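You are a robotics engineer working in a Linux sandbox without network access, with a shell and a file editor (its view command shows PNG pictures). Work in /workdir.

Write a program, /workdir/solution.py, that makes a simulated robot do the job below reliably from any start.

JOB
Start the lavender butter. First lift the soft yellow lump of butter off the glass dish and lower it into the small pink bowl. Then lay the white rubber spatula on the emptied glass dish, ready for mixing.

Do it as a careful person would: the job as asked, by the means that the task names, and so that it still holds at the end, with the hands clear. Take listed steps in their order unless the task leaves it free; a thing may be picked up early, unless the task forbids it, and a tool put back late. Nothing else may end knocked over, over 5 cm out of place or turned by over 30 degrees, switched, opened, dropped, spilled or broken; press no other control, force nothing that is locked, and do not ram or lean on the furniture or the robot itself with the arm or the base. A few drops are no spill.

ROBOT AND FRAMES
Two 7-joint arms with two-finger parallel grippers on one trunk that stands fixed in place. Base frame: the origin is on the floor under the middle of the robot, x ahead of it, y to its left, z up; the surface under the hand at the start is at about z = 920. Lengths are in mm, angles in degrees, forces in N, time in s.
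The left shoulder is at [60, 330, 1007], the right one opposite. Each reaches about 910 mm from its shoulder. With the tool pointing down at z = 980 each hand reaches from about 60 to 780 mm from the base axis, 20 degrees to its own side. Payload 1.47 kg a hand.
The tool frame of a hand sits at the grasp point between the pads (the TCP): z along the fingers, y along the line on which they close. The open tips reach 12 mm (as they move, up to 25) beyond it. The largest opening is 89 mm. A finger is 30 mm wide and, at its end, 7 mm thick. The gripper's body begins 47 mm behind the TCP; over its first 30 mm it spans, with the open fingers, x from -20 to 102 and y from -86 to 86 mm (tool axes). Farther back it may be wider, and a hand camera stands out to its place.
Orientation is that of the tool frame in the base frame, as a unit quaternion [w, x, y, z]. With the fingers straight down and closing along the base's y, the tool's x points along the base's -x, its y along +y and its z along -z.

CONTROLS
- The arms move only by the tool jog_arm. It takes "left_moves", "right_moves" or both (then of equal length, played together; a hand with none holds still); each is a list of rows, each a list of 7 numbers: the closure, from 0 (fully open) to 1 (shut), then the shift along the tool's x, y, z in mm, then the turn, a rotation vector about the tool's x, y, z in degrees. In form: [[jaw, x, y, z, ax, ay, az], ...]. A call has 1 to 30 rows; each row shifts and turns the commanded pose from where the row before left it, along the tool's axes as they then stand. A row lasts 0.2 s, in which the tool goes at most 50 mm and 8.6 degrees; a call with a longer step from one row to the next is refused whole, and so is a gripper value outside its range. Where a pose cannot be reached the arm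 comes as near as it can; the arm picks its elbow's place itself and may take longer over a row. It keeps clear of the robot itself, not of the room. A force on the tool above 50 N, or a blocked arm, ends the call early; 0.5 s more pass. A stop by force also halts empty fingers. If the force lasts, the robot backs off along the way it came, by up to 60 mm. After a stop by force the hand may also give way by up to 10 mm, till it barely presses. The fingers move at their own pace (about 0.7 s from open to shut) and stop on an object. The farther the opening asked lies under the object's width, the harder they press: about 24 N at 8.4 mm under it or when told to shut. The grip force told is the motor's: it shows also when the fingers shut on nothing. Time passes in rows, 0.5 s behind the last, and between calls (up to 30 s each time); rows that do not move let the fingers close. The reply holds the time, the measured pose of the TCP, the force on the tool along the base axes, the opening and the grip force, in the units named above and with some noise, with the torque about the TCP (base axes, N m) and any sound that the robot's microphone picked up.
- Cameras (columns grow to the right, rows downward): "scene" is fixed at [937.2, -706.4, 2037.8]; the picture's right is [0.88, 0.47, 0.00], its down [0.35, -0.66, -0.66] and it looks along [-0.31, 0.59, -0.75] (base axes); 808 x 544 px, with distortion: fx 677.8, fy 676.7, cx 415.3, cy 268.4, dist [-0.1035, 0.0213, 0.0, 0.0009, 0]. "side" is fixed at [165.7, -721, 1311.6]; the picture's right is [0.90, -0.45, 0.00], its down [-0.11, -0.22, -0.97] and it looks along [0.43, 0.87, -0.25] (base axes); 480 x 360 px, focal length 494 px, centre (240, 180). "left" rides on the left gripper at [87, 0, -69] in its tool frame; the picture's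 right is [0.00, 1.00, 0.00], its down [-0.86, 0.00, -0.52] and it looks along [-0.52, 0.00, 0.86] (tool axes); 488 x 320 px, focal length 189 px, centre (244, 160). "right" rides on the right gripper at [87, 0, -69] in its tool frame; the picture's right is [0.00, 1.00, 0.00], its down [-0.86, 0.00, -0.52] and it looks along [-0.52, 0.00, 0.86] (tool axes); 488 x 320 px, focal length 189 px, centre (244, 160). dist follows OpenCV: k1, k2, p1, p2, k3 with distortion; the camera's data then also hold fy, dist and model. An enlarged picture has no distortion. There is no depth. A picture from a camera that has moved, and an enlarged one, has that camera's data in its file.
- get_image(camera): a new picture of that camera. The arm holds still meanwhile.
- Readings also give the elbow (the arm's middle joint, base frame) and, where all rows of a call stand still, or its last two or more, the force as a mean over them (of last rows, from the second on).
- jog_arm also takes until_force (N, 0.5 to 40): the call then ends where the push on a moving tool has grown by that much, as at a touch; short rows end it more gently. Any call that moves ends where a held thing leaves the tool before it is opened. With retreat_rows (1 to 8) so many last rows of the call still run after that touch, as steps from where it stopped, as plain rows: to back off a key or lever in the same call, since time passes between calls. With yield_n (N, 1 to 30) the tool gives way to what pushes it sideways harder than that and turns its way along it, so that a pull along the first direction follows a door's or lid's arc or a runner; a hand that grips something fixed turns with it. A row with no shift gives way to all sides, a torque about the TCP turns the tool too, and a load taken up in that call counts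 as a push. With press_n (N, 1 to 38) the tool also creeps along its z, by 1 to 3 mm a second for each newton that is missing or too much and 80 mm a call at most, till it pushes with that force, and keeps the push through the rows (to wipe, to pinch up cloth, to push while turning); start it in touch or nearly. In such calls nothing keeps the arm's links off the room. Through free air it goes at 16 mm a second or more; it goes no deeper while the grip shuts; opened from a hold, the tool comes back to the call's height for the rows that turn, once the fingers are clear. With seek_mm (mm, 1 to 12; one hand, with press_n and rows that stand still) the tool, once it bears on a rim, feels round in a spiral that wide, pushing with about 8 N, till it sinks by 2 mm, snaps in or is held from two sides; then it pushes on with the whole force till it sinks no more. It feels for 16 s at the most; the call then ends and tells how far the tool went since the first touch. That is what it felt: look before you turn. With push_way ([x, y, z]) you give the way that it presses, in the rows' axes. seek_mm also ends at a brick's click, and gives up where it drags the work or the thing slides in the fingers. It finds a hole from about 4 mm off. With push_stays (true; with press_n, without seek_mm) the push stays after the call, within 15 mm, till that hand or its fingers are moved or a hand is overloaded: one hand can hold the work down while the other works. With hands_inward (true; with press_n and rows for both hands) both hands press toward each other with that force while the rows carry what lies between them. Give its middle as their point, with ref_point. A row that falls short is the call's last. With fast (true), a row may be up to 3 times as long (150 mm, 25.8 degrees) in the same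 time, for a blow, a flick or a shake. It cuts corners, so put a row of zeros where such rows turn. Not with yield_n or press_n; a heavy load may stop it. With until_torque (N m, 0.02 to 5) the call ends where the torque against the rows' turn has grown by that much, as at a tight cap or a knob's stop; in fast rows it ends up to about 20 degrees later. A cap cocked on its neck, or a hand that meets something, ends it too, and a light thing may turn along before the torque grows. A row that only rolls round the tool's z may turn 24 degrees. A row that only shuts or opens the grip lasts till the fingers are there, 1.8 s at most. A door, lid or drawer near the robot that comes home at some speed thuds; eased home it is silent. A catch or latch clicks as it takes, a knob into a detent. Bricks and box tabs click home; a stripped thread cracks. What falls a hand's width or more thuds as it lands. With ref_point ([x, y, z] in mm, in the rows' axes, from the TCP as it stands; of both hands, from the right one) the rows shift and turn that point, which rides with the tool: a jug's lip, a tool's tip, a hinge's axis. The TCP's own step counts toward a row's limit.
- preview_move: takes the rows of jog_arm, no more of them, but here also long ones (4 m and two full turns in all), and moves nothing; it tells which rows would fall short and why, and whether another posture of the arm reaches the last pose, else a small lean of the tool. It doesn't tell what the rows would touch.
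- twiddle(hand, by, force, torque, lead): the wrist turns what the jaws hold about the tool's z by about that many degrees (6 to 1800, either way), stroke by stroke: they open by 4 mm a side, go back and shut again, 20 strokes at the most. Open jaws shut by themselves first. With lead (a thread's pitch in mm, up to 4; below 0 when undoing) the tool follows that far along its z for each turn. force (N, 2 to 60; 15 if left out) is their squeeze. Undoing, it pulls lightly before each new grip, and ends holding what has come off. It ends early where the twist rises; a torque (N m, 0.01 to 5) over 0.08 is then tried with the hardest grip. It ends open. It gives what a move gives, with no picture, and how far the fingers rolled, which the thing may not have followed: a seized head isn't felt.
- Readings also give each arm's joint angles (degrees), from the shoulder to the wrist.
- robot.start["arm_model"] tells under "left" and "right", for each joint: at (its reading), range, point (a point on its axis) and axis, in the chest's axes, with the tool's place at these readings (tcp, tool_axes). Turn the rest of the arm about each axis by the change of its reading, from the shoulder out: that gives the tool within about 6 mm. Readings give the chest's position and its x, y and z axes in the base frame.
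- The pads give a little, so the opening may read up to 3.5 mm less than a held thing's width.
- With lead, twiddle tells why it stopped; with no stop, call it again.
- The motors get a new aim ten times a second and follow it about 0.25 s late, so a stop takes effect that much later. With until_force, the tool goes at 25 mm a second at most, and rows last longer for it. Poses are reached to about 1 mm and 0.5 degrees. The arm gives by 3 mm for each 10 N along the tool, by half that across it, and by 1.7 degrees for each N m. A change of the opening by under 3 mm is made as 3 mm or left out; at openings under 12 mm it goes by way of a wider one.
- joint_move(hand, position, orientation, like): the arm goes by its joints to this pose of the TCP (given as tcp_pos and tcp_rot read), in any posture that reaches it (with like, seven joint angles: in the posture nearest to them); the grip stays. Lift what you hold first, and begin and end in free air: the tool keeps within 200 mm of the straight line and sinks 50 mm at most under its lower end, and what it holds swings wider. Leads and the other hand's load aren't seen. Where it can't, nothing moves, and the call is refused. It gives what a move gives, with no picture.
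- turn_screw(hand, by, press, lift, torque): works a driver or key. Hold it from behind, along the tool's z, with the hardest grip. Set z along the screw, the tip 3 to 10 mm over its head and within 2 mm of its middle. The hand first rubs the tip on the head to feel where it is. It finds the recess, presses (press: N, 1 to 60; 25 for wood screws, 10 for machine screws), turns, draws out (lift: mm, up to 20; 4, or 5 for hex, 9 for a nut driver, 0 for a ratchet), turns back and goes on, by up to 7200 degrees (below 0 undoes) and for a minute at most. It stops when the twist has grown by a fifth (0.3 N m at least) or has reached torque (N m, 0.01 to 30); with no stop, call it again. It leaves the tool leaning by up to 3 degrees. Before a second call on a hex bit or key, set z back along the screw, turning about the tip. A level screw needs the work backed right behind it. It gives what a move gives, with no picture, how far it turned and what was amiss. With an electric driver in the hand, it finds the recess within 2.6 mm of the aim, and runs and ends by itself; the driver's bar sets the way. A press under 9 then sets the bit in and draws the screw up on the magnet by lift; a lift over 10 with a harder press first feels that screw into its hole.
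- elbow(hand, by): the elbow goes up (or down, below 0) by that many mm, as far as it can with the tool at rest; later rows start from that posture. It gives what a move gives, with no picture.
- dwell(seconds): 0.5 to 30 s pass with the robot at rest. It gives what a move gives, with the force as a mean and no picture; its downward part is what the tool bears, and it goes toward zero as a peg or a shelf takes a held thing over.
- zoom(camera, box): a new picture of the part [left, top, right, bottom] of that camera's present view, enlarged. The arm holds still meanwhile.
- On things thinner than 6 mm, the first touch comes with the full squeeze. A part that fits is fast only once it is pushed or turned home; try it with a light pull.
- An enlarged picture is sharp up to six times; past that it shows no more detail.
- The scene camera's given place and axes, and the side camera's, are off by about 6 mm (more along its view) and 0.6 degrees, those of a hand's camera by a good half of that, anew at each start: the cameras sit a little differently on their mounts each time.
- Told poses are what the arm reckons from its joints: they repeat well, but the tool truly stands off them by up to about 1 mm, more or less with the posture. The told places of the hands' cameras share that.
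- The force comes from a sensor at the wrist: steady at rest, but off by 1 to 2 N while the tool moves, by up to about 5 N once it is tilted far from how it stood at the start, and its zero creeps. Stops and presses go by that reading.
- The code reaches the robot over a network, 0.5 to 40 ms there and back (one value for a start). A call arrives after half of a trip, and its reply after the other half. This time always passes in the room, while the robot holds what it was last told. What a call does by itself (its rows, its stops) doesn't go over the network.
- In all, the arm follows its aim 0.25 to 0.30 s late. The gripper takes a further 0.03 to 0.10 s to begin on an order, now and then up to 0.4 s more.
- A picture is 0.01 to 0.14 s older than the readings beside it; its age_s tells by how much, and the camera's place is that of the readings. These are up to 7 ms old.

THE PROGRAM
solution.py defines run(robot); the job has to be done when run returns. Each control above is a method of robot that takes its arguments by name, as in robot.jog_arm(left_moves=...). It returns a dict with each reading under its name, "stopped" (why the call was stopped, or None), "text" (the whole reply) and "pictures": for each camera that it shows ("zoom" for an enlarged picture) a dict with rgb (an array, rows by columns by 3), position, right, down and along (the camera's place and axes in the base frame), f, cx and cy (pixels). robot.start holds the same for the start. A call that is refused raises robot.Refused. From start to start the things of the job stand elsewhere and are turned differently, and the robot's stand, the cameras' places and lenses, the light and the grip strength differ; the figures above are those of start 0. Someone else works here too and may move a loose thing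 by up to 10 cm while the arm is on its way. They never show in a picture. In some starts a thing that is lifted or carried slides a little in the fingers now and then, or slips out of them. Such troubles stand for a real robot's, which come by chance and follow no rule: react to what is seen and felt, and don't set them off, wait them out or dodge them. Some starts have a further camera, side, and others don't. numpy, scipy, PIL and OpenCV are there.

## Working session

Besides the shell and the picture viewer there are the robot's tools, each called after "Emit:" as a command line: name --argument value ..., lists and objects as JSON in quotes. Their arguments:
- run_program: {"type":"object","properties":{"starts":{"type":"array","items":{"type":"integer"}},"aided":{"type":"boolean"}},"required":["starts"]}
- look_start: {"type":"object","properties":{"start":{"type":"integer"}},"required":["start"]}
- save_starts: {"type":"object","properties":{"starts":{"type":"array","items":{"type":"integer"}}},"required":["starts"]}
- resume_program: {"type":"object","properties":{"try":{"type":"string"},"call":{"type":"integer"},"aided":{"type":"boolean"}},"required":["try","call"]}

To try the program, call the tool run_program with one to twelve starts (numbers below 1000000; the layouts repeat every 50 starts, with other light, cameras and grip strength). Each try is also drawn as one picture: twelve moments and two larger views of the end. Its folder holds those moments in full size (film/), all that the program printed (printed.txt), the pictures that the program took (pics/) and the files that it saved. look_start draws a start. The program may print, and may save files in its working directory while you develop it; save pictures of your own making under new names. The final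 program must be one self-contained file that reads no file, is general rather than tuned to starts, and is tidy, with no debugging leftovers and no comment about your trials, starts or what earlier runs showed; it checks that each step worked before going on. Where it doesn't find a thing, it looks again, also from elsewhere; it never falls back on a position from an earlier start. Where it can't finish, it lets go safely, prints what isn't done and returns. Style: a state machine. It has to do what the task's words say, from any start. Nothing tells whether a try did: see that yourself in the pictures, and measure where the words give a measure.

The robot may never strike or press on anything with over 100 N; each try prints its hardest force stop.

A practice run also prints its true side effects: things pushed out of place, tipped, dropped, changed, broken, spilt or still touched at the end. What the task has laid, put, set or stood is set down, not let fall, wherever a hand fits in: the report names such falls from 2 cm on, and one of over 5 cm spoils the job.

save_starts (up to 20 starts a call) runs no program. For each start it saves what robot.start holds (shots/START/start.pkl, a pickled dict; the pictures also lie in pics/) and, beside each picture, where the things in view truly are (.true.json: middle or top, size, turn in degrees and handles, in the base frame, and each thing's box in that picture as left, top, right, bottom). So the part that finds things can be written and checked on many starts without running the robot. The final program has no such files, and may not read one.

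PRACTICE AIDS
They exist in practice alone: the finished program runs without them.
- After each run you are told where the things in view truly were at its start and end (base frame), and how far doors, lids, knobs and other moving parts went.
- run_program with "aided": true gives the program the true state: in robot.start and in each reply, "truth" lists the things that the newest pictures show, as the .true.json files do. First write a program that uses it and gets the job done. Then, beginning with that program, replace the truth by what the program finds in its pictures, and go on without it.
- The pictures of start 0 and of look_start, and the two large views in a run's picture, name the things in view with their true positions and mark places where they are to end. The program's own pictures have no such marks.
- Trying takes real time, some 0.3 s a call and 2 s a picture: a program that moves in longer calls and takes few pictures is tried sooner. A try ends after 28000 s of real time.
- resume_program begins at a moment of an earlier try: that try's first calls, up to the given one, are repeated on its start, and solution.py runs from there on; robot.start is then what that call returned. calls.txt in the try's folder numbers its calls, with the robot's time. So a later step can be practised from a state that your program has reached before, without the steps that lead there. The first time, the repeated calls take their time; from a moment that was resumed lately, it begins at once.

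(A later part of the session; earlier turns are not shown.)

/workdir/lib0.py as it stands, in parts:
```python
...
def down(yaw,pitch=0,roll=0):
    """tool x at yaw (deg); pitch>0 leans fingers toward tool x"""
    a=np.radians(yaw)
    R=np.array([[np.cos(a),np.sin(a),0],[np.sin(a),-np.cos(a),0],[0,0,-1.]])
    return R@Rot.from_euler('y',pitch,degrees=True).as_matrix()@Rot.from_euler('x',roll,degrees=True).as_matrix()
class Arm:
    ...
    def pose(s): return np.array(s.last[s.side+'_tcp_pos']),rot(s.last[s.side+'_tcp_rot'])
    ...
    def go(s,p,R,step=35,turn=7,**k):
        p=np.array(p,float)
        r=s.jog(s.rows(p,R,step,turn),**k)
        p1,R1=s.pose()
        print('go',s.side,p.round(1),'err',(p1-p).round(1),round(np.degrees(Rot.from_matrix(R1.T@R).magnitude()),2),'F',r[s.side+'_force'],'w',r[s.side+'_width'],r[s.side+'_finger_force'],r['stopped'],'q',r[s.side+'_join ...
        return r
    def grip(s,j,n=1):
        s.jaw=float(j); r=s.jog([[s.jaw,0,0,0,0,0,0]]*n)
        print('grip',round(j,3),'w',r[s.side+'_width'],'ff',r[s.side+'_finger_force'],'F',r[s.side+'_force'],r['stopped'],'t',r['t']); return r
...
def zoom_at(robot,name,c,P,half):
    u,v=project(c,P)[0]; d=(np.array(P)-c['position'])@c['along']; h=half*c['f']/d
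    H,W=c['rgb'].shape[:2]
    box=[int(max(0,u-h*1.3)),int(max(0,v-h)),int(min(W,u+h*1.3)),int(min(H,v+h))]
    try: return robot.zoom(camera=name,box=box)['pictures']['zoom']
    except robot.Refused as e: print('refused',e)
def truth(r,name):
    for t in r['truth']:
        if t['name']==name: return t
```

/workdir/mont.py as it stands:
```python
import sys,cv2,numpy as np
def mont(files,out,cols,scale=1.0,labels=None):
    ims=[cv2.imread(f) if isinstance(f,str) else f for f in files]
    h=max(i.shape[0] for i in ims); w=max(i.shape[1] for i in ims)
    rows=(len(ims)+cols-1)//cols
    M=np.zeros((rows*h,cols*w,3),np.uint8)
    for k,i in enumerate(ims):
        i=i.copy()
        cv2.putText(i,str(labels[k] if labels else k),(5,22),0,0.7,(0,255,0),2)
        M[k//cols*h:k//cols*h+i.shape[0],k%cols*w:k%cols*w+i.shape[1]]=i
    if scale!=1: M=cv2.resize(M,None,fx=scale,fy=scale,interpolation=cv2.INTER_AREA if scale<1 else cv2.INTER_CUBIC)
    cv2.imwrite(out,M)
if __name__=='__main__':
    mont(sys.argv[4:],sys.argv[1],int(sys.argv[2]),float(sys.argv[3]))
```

View /workdir/v/a.png

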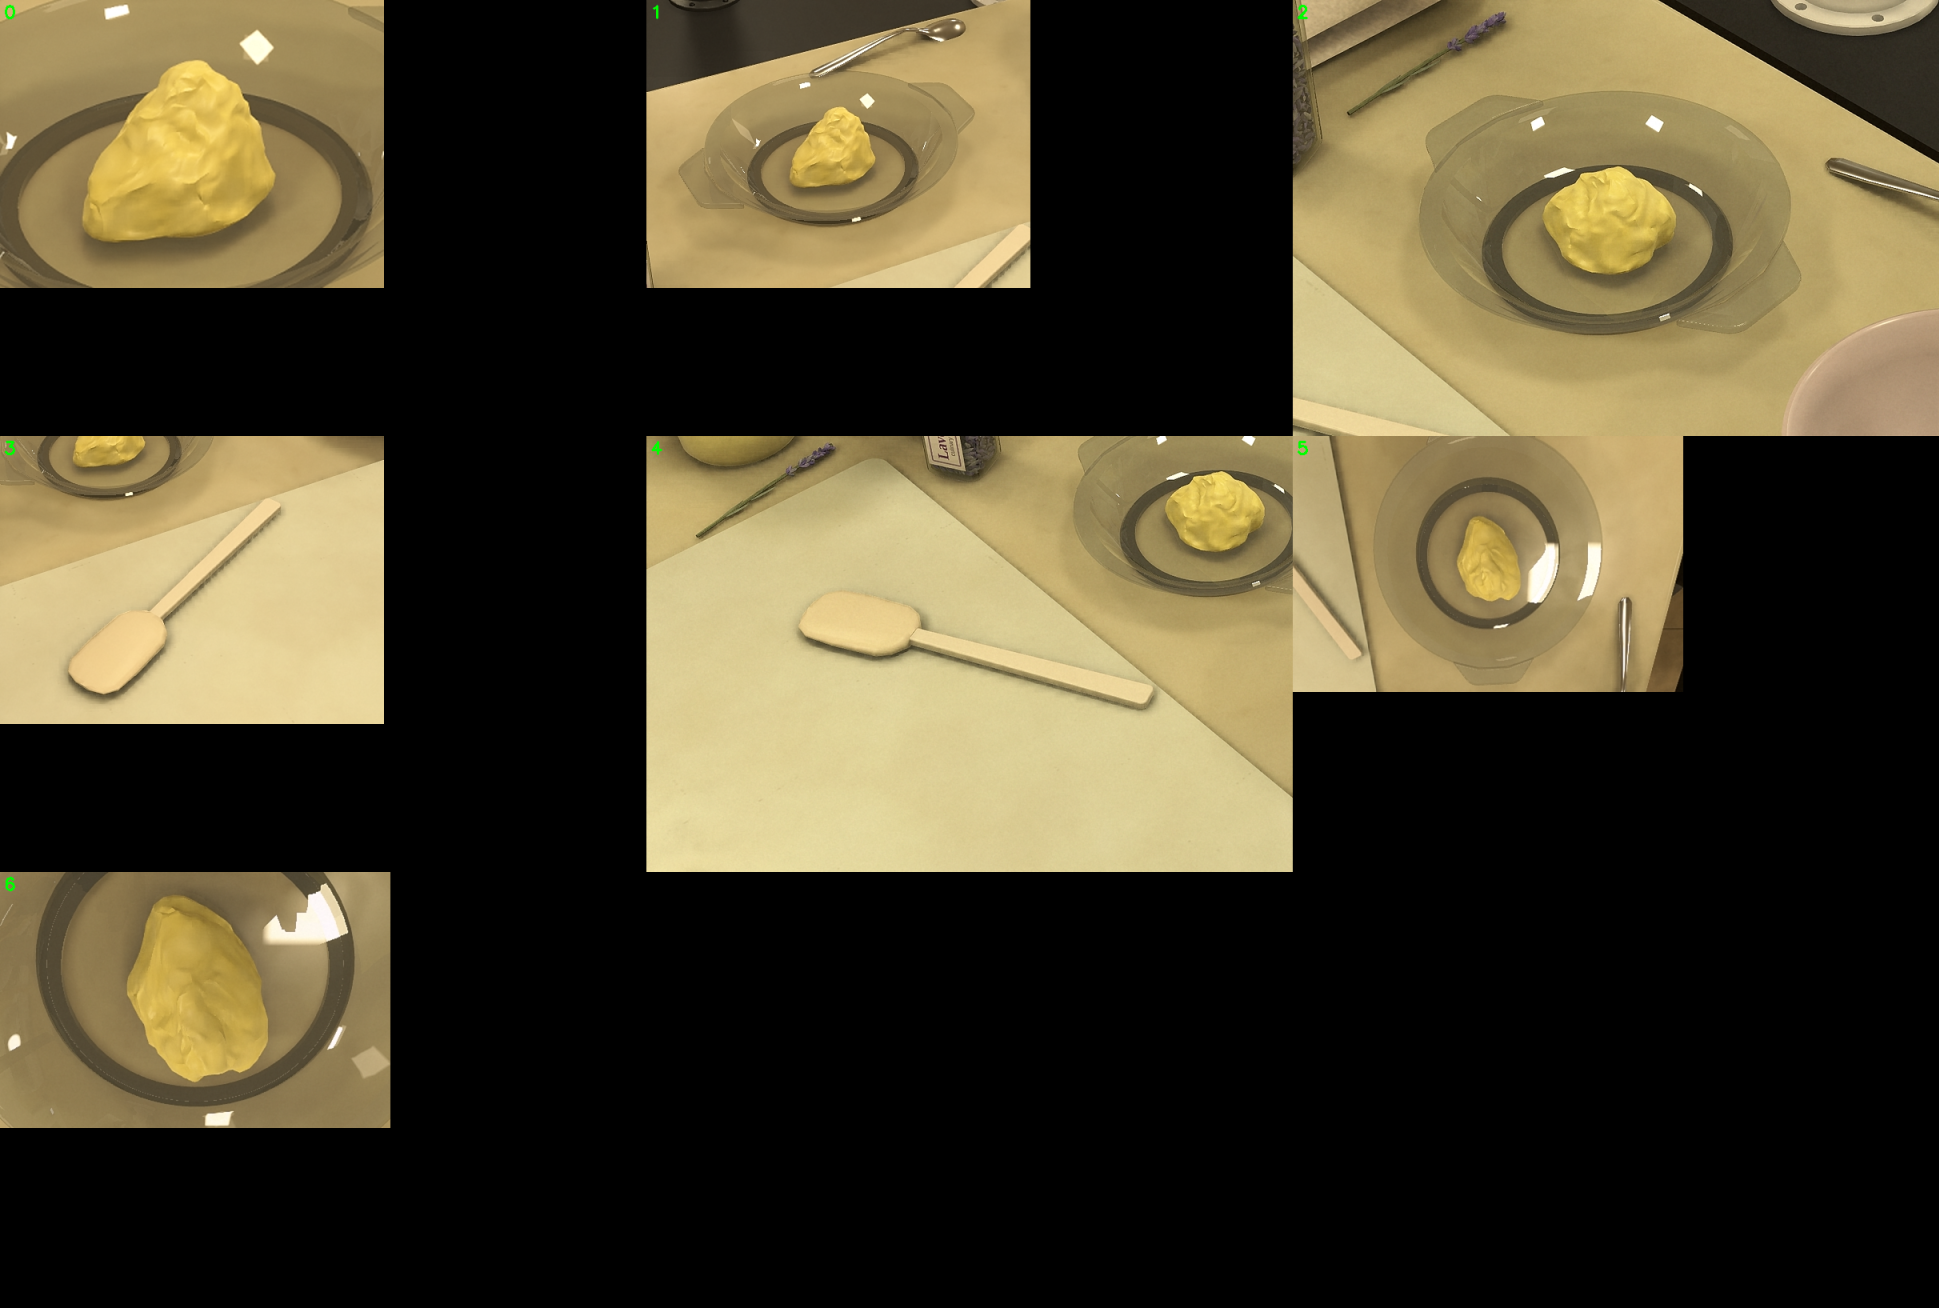

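View /workdir/v/b.png

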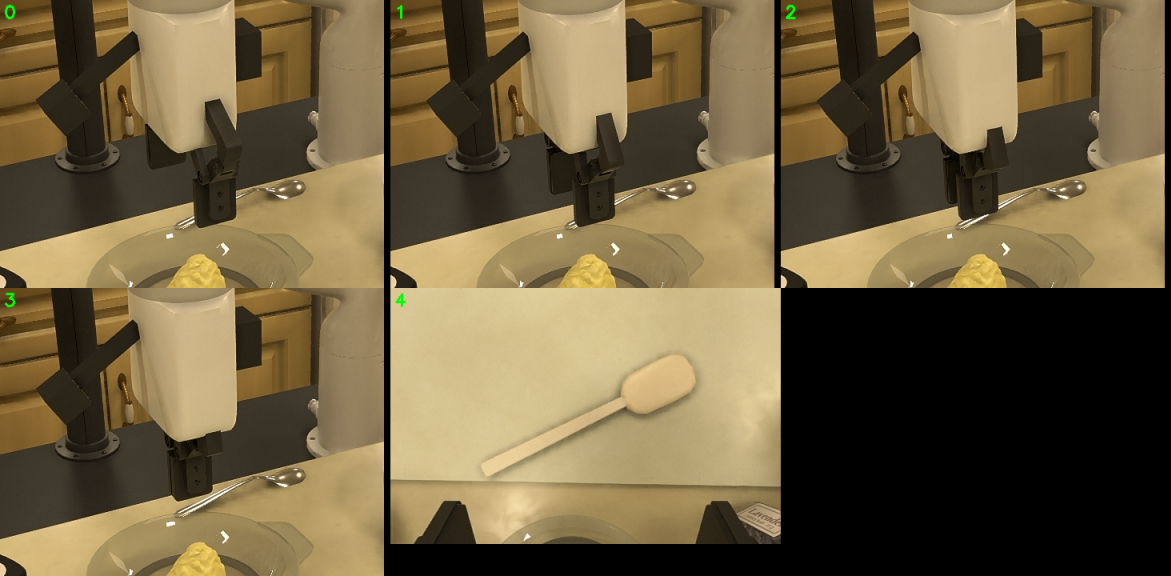

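```bash
cd /workdir; cat lib0.py > solution.py; cat >> solution.py <<'E'

def run(robot):
    S=robot.start
    b=truth(S,'butter lump')['centre']; bo=truth(S,'small bowl')['centre']
    P=S['pictures']
    L=Arm(robot,'left'); R=Arm(robot,'right')
    r=R.go([300,-400,1250],down(180))
    D=down(283)
    L.jaw=1-62/89
    L.go([b[0],b[1],1040],D)
    L.go([b[0],b[1],975],D,step=15)
    L.go([b[0],b[1],956],D,step=5,until_force=3)
    def look(tag):
        r=robot.get_image(camera='left'); print(tag,truth(r,'butter lump'))
        p,_=L.pose()
        zoom_at(robot,'scene',P['scene'],p,60)
    look('down')
    for w in range(50,25,-3):
        r=L.grip(1-w/89)
        print(w, truth(r,'butter lump'))
        if r['left_finger_force']>3.0: break
    r=robot.dwell(seconds=1); print(r['text'])
    look('gripped')
    L.go([b[0],b[1],975],D,step=5)
    r=robot.dwell(seconds=1); print(r['left_force'],r['left_width'],r['left_finger_force'])
    look('lifted')
    L.go([b[0],b[1],1040],D,step=15)
    L.go([bo[0],bo[1],1040],D,step=25)
    look('over')
    L.go([bo[0],bo[1],975],D,step=15)
    for z in range(968,952,-2):
        r=L.go([bo[0],bo[1],z],D,step=3)
        if r['left_force'][2]>1.5: break
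    look('in')
    L.grip(1-52/89)
    L.go([bo[0],bo[1],1060],D,step=15)
    look('out')
    zoom_at(robot,'scene',P['scene'],bo,60)
E
```

```text
(no output)
```

Emit:
run_program --starts '[7]' --aided true

```text
start 7: the program ran to its end; ended at 37 s after 39 calls; force stops 0; side effects: none; picture: runs/004_start7/film.png
truly, at the start (base frame, mm): butter lump middle [503.0, -85.0, 938.0]; pink bowl top [534.0, 158.0, 927.0], turned 90.0 degrees; rubber spatula middle [677.0, -100.0, 928.0], turned -63.0 degrees; glass dish middle [504.0, -87.0, 935.0], turned -87.0 degrees; jar cap middle [575.0, -259.0, 1032.0], turned 117.0 degrees; lavender sprig middle [473.0, -262.0, 924.0], turned -176.0 degrees; teaspoon middle [375.0, 17.0, 928.0], turned -83.0 degrees; lavender jar middle [575.0, -259.0, 976.0], turned 117.0 degrees; dish towel middle [499.0, -354.0, 938.0], its own corners [[574.0, -317.0, 934.0], [573.0, -388.0, 927.0], [592.0, -387.0, 939.0], [604.0, -339.0, 926.0]], 20% lying open; small bowl middle [534.0, 158.0, 957.0], turned 90.0 degrees; corn cob middle [478.0, 448.0, 1077.0], turned -90.0 degrees
truly, at the end (base frame, mm): butter lump middle [501.0, -60.0, 941.0]; pink bowl top [534.0, 158.0, 927.0], turned 90.0 degrees; rubber spatula middle [677.0, -100.0, 928.0], turned -63.0 degrees; glass dish middle [504.0, -87.0, 935.0], turned -87.0 degrees; small bowl middle [534.0, 158.0, 957.0], turned 90.0 degrees; teaspoon middle [375.0, 17.0, 928.0], turned -83.0 degrees; chicken drumstick middle [629.0, 397.0, 1066.0]; chicken thigh middle [702.0, 391.0, 1065.0]; corn cob middle [478.0, 448.0, 1077.0], turned -90.0 degrees; corn cob middle [554.0, 476.0, 1076.0], turned 90.0 degrees; grill plate middle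 [592.0, 478.0, 1048.0], turned 90.0 degrees; electric grill middle [592.0, 478.0, 980.0], turned 90.0 degrees; cutting board middle [766.0, -52.0, 922.0], turned 89.0 degrees; dish towel middle [499.0, -354.0, 938.0], its own corners [[574.0, -317.0, 934.0], [573.0, -388.0, 927.0], [592.0, -387.0, 939.0], [604.0, -339.0, 926.0]], 20% lying open; jar cap middle [575.0, -259.0, 1032.0], turned 117.0 degrees; chicken drumstick middle [709.0, 502.0, 1066.0]
] t 19.4
[-0.4, -0.2, -0.1] 35.2 0.0
lifted {'name': 'butter lump', 'centre': [502.0, -87.0, 940.0], 'corners': [[485.0, -61.0, 942.0], [505.0, -121.0, 933.0], [517.0, -116.0, 932.0], [510.0, -58.0, 933.0]], 'top_z': 972.0}
go left [ 503.  -85. 1040.] err [ 0.5  0.2 -0.6] 0.02 F [-0.1, -0.1, 0.0] w 35.2 0.0 None q [48.0, 27.9, -7.2, 67.6, 3.4, 84.6, -35.7] t 22.8
go left [ 534.  158. 1040.] err [-1.4 -0.6  0.5] 0.14 F [-0.2, -0.3, -0.3] w 35.2 0.1 None q [33.3, 4.8, -13.9, 99.2, 1.3, 76.1, -58.0] t 25.4
over {'name': 'butter lump', 'centre': [501.0, -60.0, 941.0], 'corners': [[496.0, -87.0, 928.0], [505.0, -99.0, 938.0], [529.0, -47.0, 935.0], [482.0, -37.0, 943.0]], 'top_z': 961.0}
go left [534. 158. 975.] err [0.3 1.  0.7] 0.12 F [-0.2, 0.0, 0.3] w 35.2 0.1 None q [32.7, 6.6, -13.5, 107.8, 1.7, 66.0, -58.4] t 27.0
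go left [534. 158. 968.] err [ 0.2 -0.1 -0.3] 0.14 F [0.1, 0.0, 0.2] w 35.2 0.1 None q [32.7, 6.9, -13.4, 108.8, 1.8, 64.6, -58.4] t 28.2
go left [534. 158. 966.] err [ 0.  -0.1  0.3] 0.12 F [0.1, 0.1, 0.1] w 35.2 0.1 None q [32.7, 6.9, -13.4, 108.9, 1.8, 64.5, -58.4] t 28.9
go left [534. 158. 964.] err [ 0.4  0.3 -0.5] 0.57 F [-0.5, 0.6, 0.0] w 35.2 0.1 None q [32.7, 6.6, -13.4, 109.9, 1.6, 63.3, -57.9] t 29.8
go left [534. 158. 962.] err [-0.4 -0.2  0.4] 0.4 F [0.0, 0.1, -0.1] w 35.2 0.0 None q [32.6, 7.2, -13.2, 109.2, 1.8, 64.1, -58.6] t 30.5
go left [534. 158. 960.] err [-0.1 -0.7  0.6] 0.45 F [0.1, 0.2, 0.2] w 35.2 0.1 None q [32.7, 6.8, -13.2, 110.2, 1.5, 62.8, -58.3] t 31.3
go left [534. 158. 958.] err [ 0.   1.4 -1.1] 0.46 F [-0.2, 0.2, 0.3] w 35.2 0.0 None q [32.4, 7.1, -13.3, 110.4, 2.1, 62.6, -58.5] t 32.0
go left [534. 158. 956.] err [ 0.1 -1.  -0.2] 0.44 F [-0.2, 0.1, 0.1] w 35.2 0.2 None q [32.5, 7.6, -13.2, 109.8, 2.0, 63.2, -58.6] t 32.8
go left [534. 158. 954.] err [ 0.4 -0.2  0.8] 0.14 F [0.0, -0.1, -0.1] w 35.2 0.0 None q [32.6, 7.4, -13.2, 110.4, 1.7, 62.4, -58.2] t 33.6
in {'name': 'butter lump', 'centre': [501.0, -60.0, 941.0], 'corners': [[496.0, -87.0, 928.0], [505.0, -99.0, 938.0], [529.0, -47.0, 935.0], [482.0, -37.0, 943.0]], 'top_z': 961.0}
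grip 0.416 w 51.8 ff 0.0 F [-0.2, -0.1, 0.0] None t 34.6
go left [ 534.  158. 1060.] err [-0.2  0.   0.7] 0.24 F [-0.5, -0.2, -0.1] w 51.8 0.0 None q [31.8, 4.9, -12.5, 95.9, 0.9, 79.2, -57.7] t 36.8
out {'name': 'butter lump', 'centre': [501.0, -60.0, 941.0], 'corners': [[496.0, -87.0, 928.0], [505.0, -99.0, 938.0], [529.0, -47.0, 935.0], [482.0, -37.0, 943.0]], 'top_z': 961.0}
```

```bash
cd /workdir; head -n 32 runs/004_start7/printed.txt | cut -c1-260; python3 mont.py v/a.png 4 0.6 $(ls runs/004_start7/pics/*zoom*.png | head -4) $(ls runs/004_start7/pics/*left.png | tail -n +2| head -4)
```

```text
go right [ 300. -400. 1250.] err [-0.4  0.5 -0.2] 0.11 F [0.2, -0.3, -0.2] w 89.0 0.1 None q [51.6, -42.4, -28.1, 95.0, -22.0, 121.9, -162.0] t 2.9
go left [ 503.  -85. 1040.] err [-0.1 -0.7  1.6] 0.33 F [-0.1, 0.2, 0.2] w 62.1 0.1 None q [47.0, 27.7, -5.8, 67.7, 2.9, 84.5, -35.4] t 7.3
go left [503. -85. 975.] err [ 0.1  0.5 -0.6] 0.37 F [-0.6, -0.4, 0.0] w 62.1 0.0 None q [47.2, 27.1, -5.3, 79.5, 2.2, 73.4, -35.2] t 9.6
go left [503. -85. 956.] err [ 0.2  0.  -0.3] 0.14 F [-0.3, -0.1, 0.1] w 62.1 0.0 None q [49.1, 27.8, -7.9, 81.6, 4.1, 70.9, -36.4] t 10.9
down {'name': 'butter lump', 'centre': [503.0, -85.0, 938.0], 'corners': [[483.0, -62.0, 937.0], [498.0, -112.0, 936.0], [518.0, -112.0, 930.0], [515.0, -60.0, 930.0]], 'top_z': 968.0}
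grip 0.438 w 49.9 ff 0.1 F [-0.3, -0.2, 0.0] None t 12.0
50 {'name': 'butter lump', 'centre': [503.0, -85.0, 938.0], 'corners': [[483.0, -62.0, 937.0], [498.0, -112.0, 936.0], [518.0, -112.0, 930.0], [515.0, -60.0, 930.0]], 'top_z': 968.0}
grip 0.472 w 46.7 ff 0.1 F [-0.4, -0.1, 0.1] None t 13.3
47 {'name': 'butter lump', 'centre': [503.0, -85.0, 938.0], 'corners': [[483.0, -62.0, 937.0], [498.0, -112.0, 936.0], [518.0, -112.0, 930.0], [515.0, -60.0, 930.0]], 'top_z': 968.0}
grip 0.506 w 44.2 ff 0.6 F [-0.1, -0.1, 0.3] None t 14.0
44 {'name': 'butter lump', 'centre': [503.0, -85.0, 938.0], 'corners': [[483.0, -62.0, 937.0], [498.0, -112.0, 936.0], [518.0, -112.0, 930.0], [515.0, -60.0, 930.0]], 'top_z': 968.0}
grip 0.539 w 42.9 ff 0.0 F [-0.2, 0.4, 0.1] stopped in row 1 (left hand): the held thing left the tool; the commanded pose is now the measured one t 15.5
41 {'name': 'butter lump', 'centre': [503.0, -86.0, 939.0], 'corners': [[485.0, -62.0, 939.0], [498.0, -114.0, 936.0], [518.0, -113.0, 930.0], [514.0, -59.0, 931.0]], 'top_z': 969.0}
grip 0.573 w 38.4 ff 1.3 F [0.0, 0.3, 0.3] None t 16.3
38 {'name': 'butter lump', 'centre': [503.0, -86.0, 939.0], 'corners': [[485.0, -62.0, 939.0], [497.0, -114.0, 936.0], [518.0, -113.0, 930.0], [514.0, -59.0, 931.0]], 'top_z': 969.0}
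grip 0.607 w 35.8 ff 7.8 F [0.0, 0.3, 0.5] None t 17.2
35 {'name': 'butter lump', 'centre': [503.0, -86.0, 939.0], 'corners': [[485.0, -61.0, 940.0], [506.0, -119.0, 932.0], [518.0, -114.0, 931.0], [513.0, -59.0, 931.0]], 'top_z': 970.0}
t: 18.8
left_tcp_pos: [503.6, -85.0, 956.9]
left_tcp_rot: [0.0, 0.782, -0.623, -0.003]
left_force: [0.1, -0.2, 0.4]
left_mean force: [0.03, 0.16, 0.94]
left_ft_torque: [0.01, 0.0, 0.01]
left_width: 33.6
left_finger_force: 0.6
left_joint angles: [49.0, 28.1, -7.9, 80.9, 3.9, 71.6, -36.3]
left_elbow: [185.9, 195.9, 1241.1]
right_tcp_pos: [299.6, -399.5, 1249.9]
right_tcp_rot: [0.001, -0.001, 1.0, 0.0]
right_force: [0.1, -0.3, 0.2]
right_mean force: [0.21, -0.4, 0.1]
right_ft_torque: [0.05, 0.02, 0.0]
```

View /workdir/v/a.png

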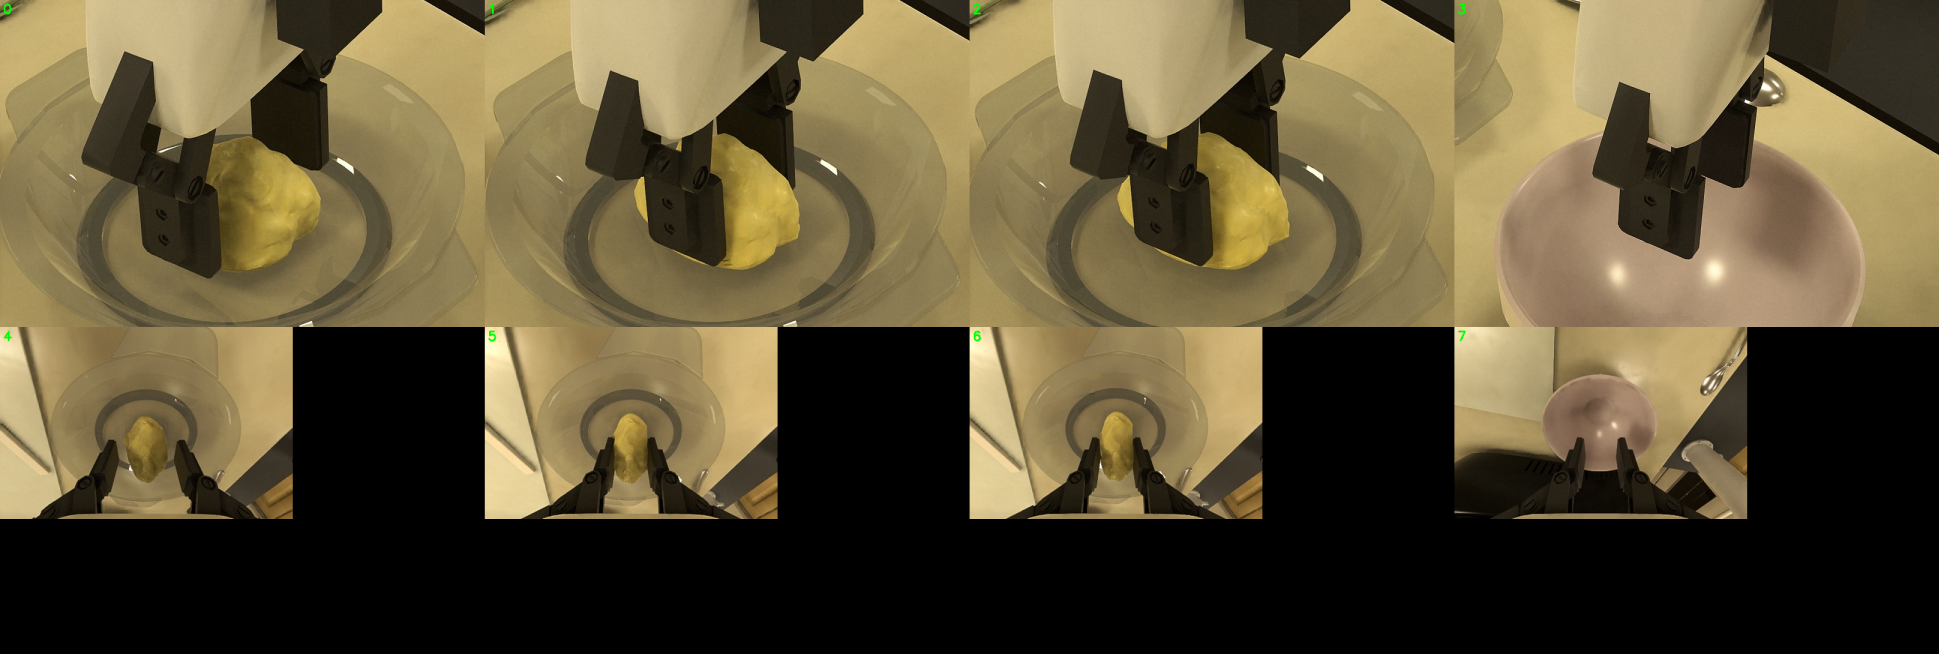

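```bash
cd /workdir; sed -n 36,46p runs/004_start7/printed.txt | cut -c1-300; cat runs/004_start7/calls.txt | sed -n 10,24p
```

```text
right_elbow: [-21.9, -473.9, 1254.0]
chest position: [-0.2, 0.0, 1007.0]
chest axes: [[1.0, 0.0, 0.0], [0.0, 1.0, 0.0], [0.0, 0.0, 1.0]]
gripped {'name': 'butter lump', 'centre': [504.0, -86.0, 940.0], 'corners': [[488.0, -60.0, 941.0], [506.0, -120.0, 933.0], [519.0, -115.0, 932.0], [514.0, -58.0, 932.0]], 'top_z': 971.0}
go left [503. -85. 975.] err [  0.1   0.  -15.6] 0.35 F [-0.5, 0.1, 0.1] w 34.6 0.0 stopped in row 1 (left hand): the held thing left the tool; the commanded pose is now the measured one q [49.0, 28.0, -7.9, 80.6, 3.9, 72.0, -36.2] t 19.4
[-0.4, -0.2, -0.1] 35.2 0.0
lifted {'name': 'butter lump', 'centre': [502.0, -87.0, 940.0], 'corners': [[485.0, -61.0, 942.0], [505.0, -121.0, 933.0], [517.0, -116.0, 932.0], [510.0, -58.0, 933.0]], 'top_z': 972.0}
go left [ 503.  -85. 1040.] err [ 0.5  0.2 -0.6] 0.02 F [-0.1, -0.1, 0.0] w 35.2 0.0 None q [48.0, 27.9, -7.2, 67.6, 3.4, 84.6, -35.7] t 22.8
go left [ 534.  158. 1040.] err [-1.4 -0.6  0.5] 0.14 F [-0.2, -0.3, -0.3] w 35.2 0.1 None q [33.3, 4.8, -13.9, 99.2, 1.3, 76.1, -58.0] t 25.4
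over {'name': 'butter lump', 'centre': [501.0, -60.0, 941.0], 'corners': [[496.0, -87.0, 928.0], [505.0, -99.0, 938.0], [529.0, -47.0, 935.0], [482.0, -37.0, 943.0]], 'top_z': 961.0}
go left [534. 158. 975.] err [0.3 1.  0.7] 0.12 F [-0.2, 0.0, 0.3] w 35.2 0.1 None q [32.7, 6.6, -13.5, 107.8, 1.7, 66.0, -58.4] t 27.0
10 15.5 s jog_arm
11 16.3 s jog_arm
12 17.2 s jog_arm
13 18.8 s dwell
14 18.8 s get_image
15 18.9 s zoom
16 19.4 s jog_arm
17 21.0 s dwell
18 21.0 s get_image
19 21.1 s zoom
20 22.8 s jog_arm
21 25.4 s jog_arm
22 25.4 s get_image
23 25.4 s zoom
24 27.0 s jog_arm
```

View /workdir/runs/004_start7/film.png

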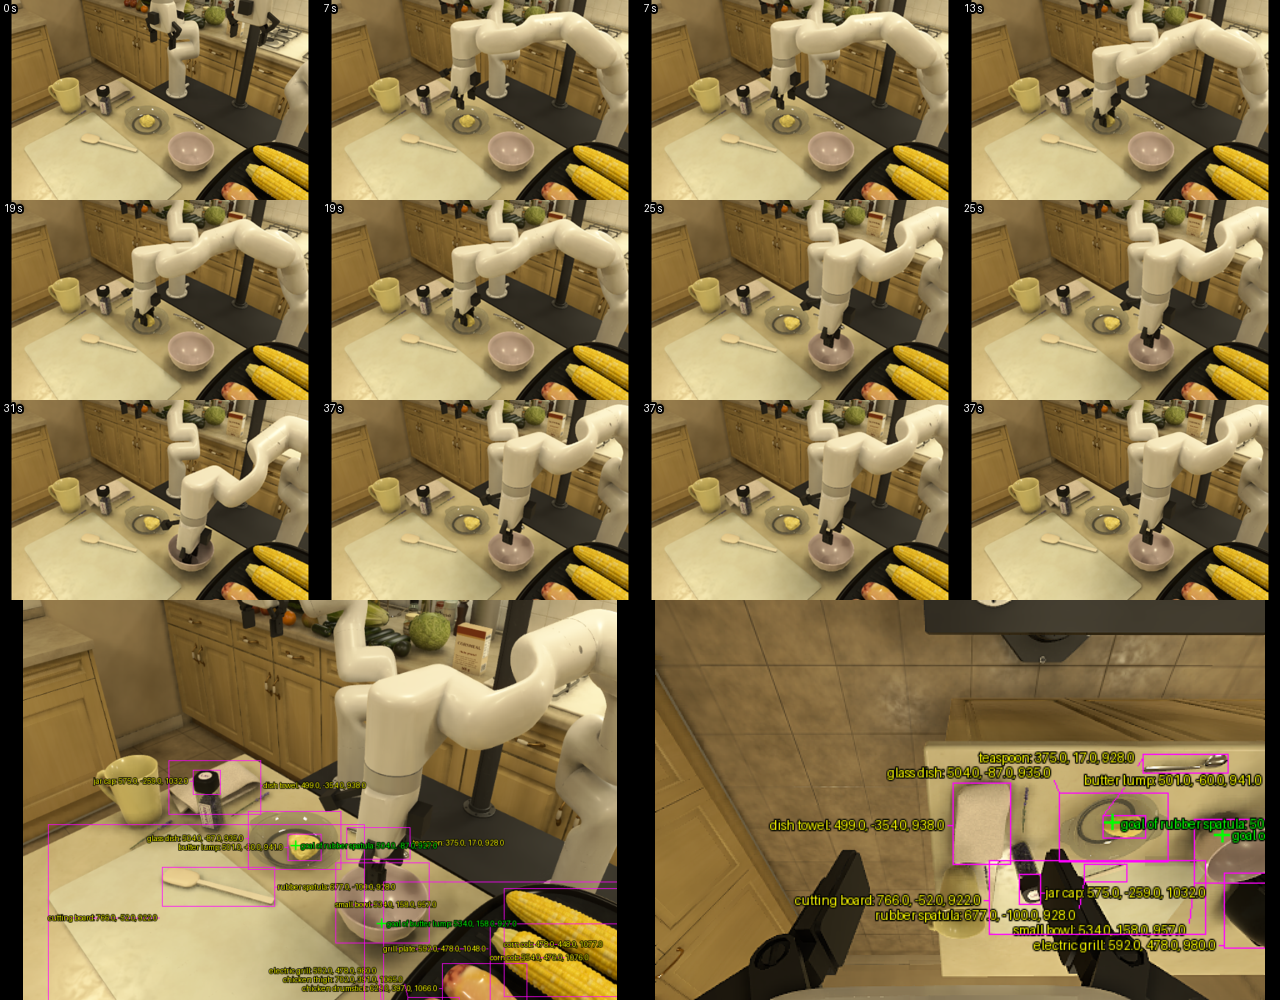

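```bash
cd /workdir; cat lib0.py > solution.py; cat >> solution.py <<'E'

def run(robot):
    import os
    S=robot.start
    print(os.getcwd(), [a for a in dir(robot) if not a.startswith('_')])
    b=truth(S,'butter lump')['centre']; bo=truth(S,'small bowl')['centre']
    dy=truth(S,'glass dish')['yaw']%180
    P=S['pictures']
    W={(486,-76):28,(436,-26):22,(536,-26):0,(503,-85):31}[(int(b[0]),int(b[1]))]
    print('W',W)
    L=Arm(robot,'left'); R=Arm(robot,'right')
    r=R.go([300,-400,1250],down(180))
    D=down(dy+190)
    L.jaw=1-58/89
    L.go([b[0],b[1],1040],D)
    L.go([b[0],b[1],975],D,step=15)
    r=L.go([b[0],b[1],940],D,step=2,until_force=3)
    z=L.pose()[0][2]; print('touch',z)
    L.go([b[0],b[1],z+5],D,step=5)
    def look(tag):
        r=robot.get_image(camera='left'); print(tag,truth(r,'butter lump'))
        p,_=L.pose()
        zoom_at(robot,'side',P['side'],p,60)
    def dw(n):
        for i in range(n):
            r=robot.dwell(seconds=0.5); print('   dwell',r['t'],r['left_width'],r['left_finger_force'],r['left_mean force'])
    L.grip(1-46/89)
    r=L.grip(1-W/89)
    dw(4)
    look('gripped')
    L.go([b[0],b[1],985],D,step=5)
    dw(2)
    look('lifted')
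    L.go([b[0],b[1],1040],D,step=15)
    L.go([bo[0],bo[1],1040],D,step=25)
    dw(2)
    look('over')
    L.go([bo[0],bo[1],975],D,step=15)
    r=L.go([bo[0],bo[1],950],D,step=2,until_force=2)
    L.grip(1-52/89)
    L.go([bo[0],bo[1],1060],D,step=15)
    look('out')
E
```

```text
(no output)
```

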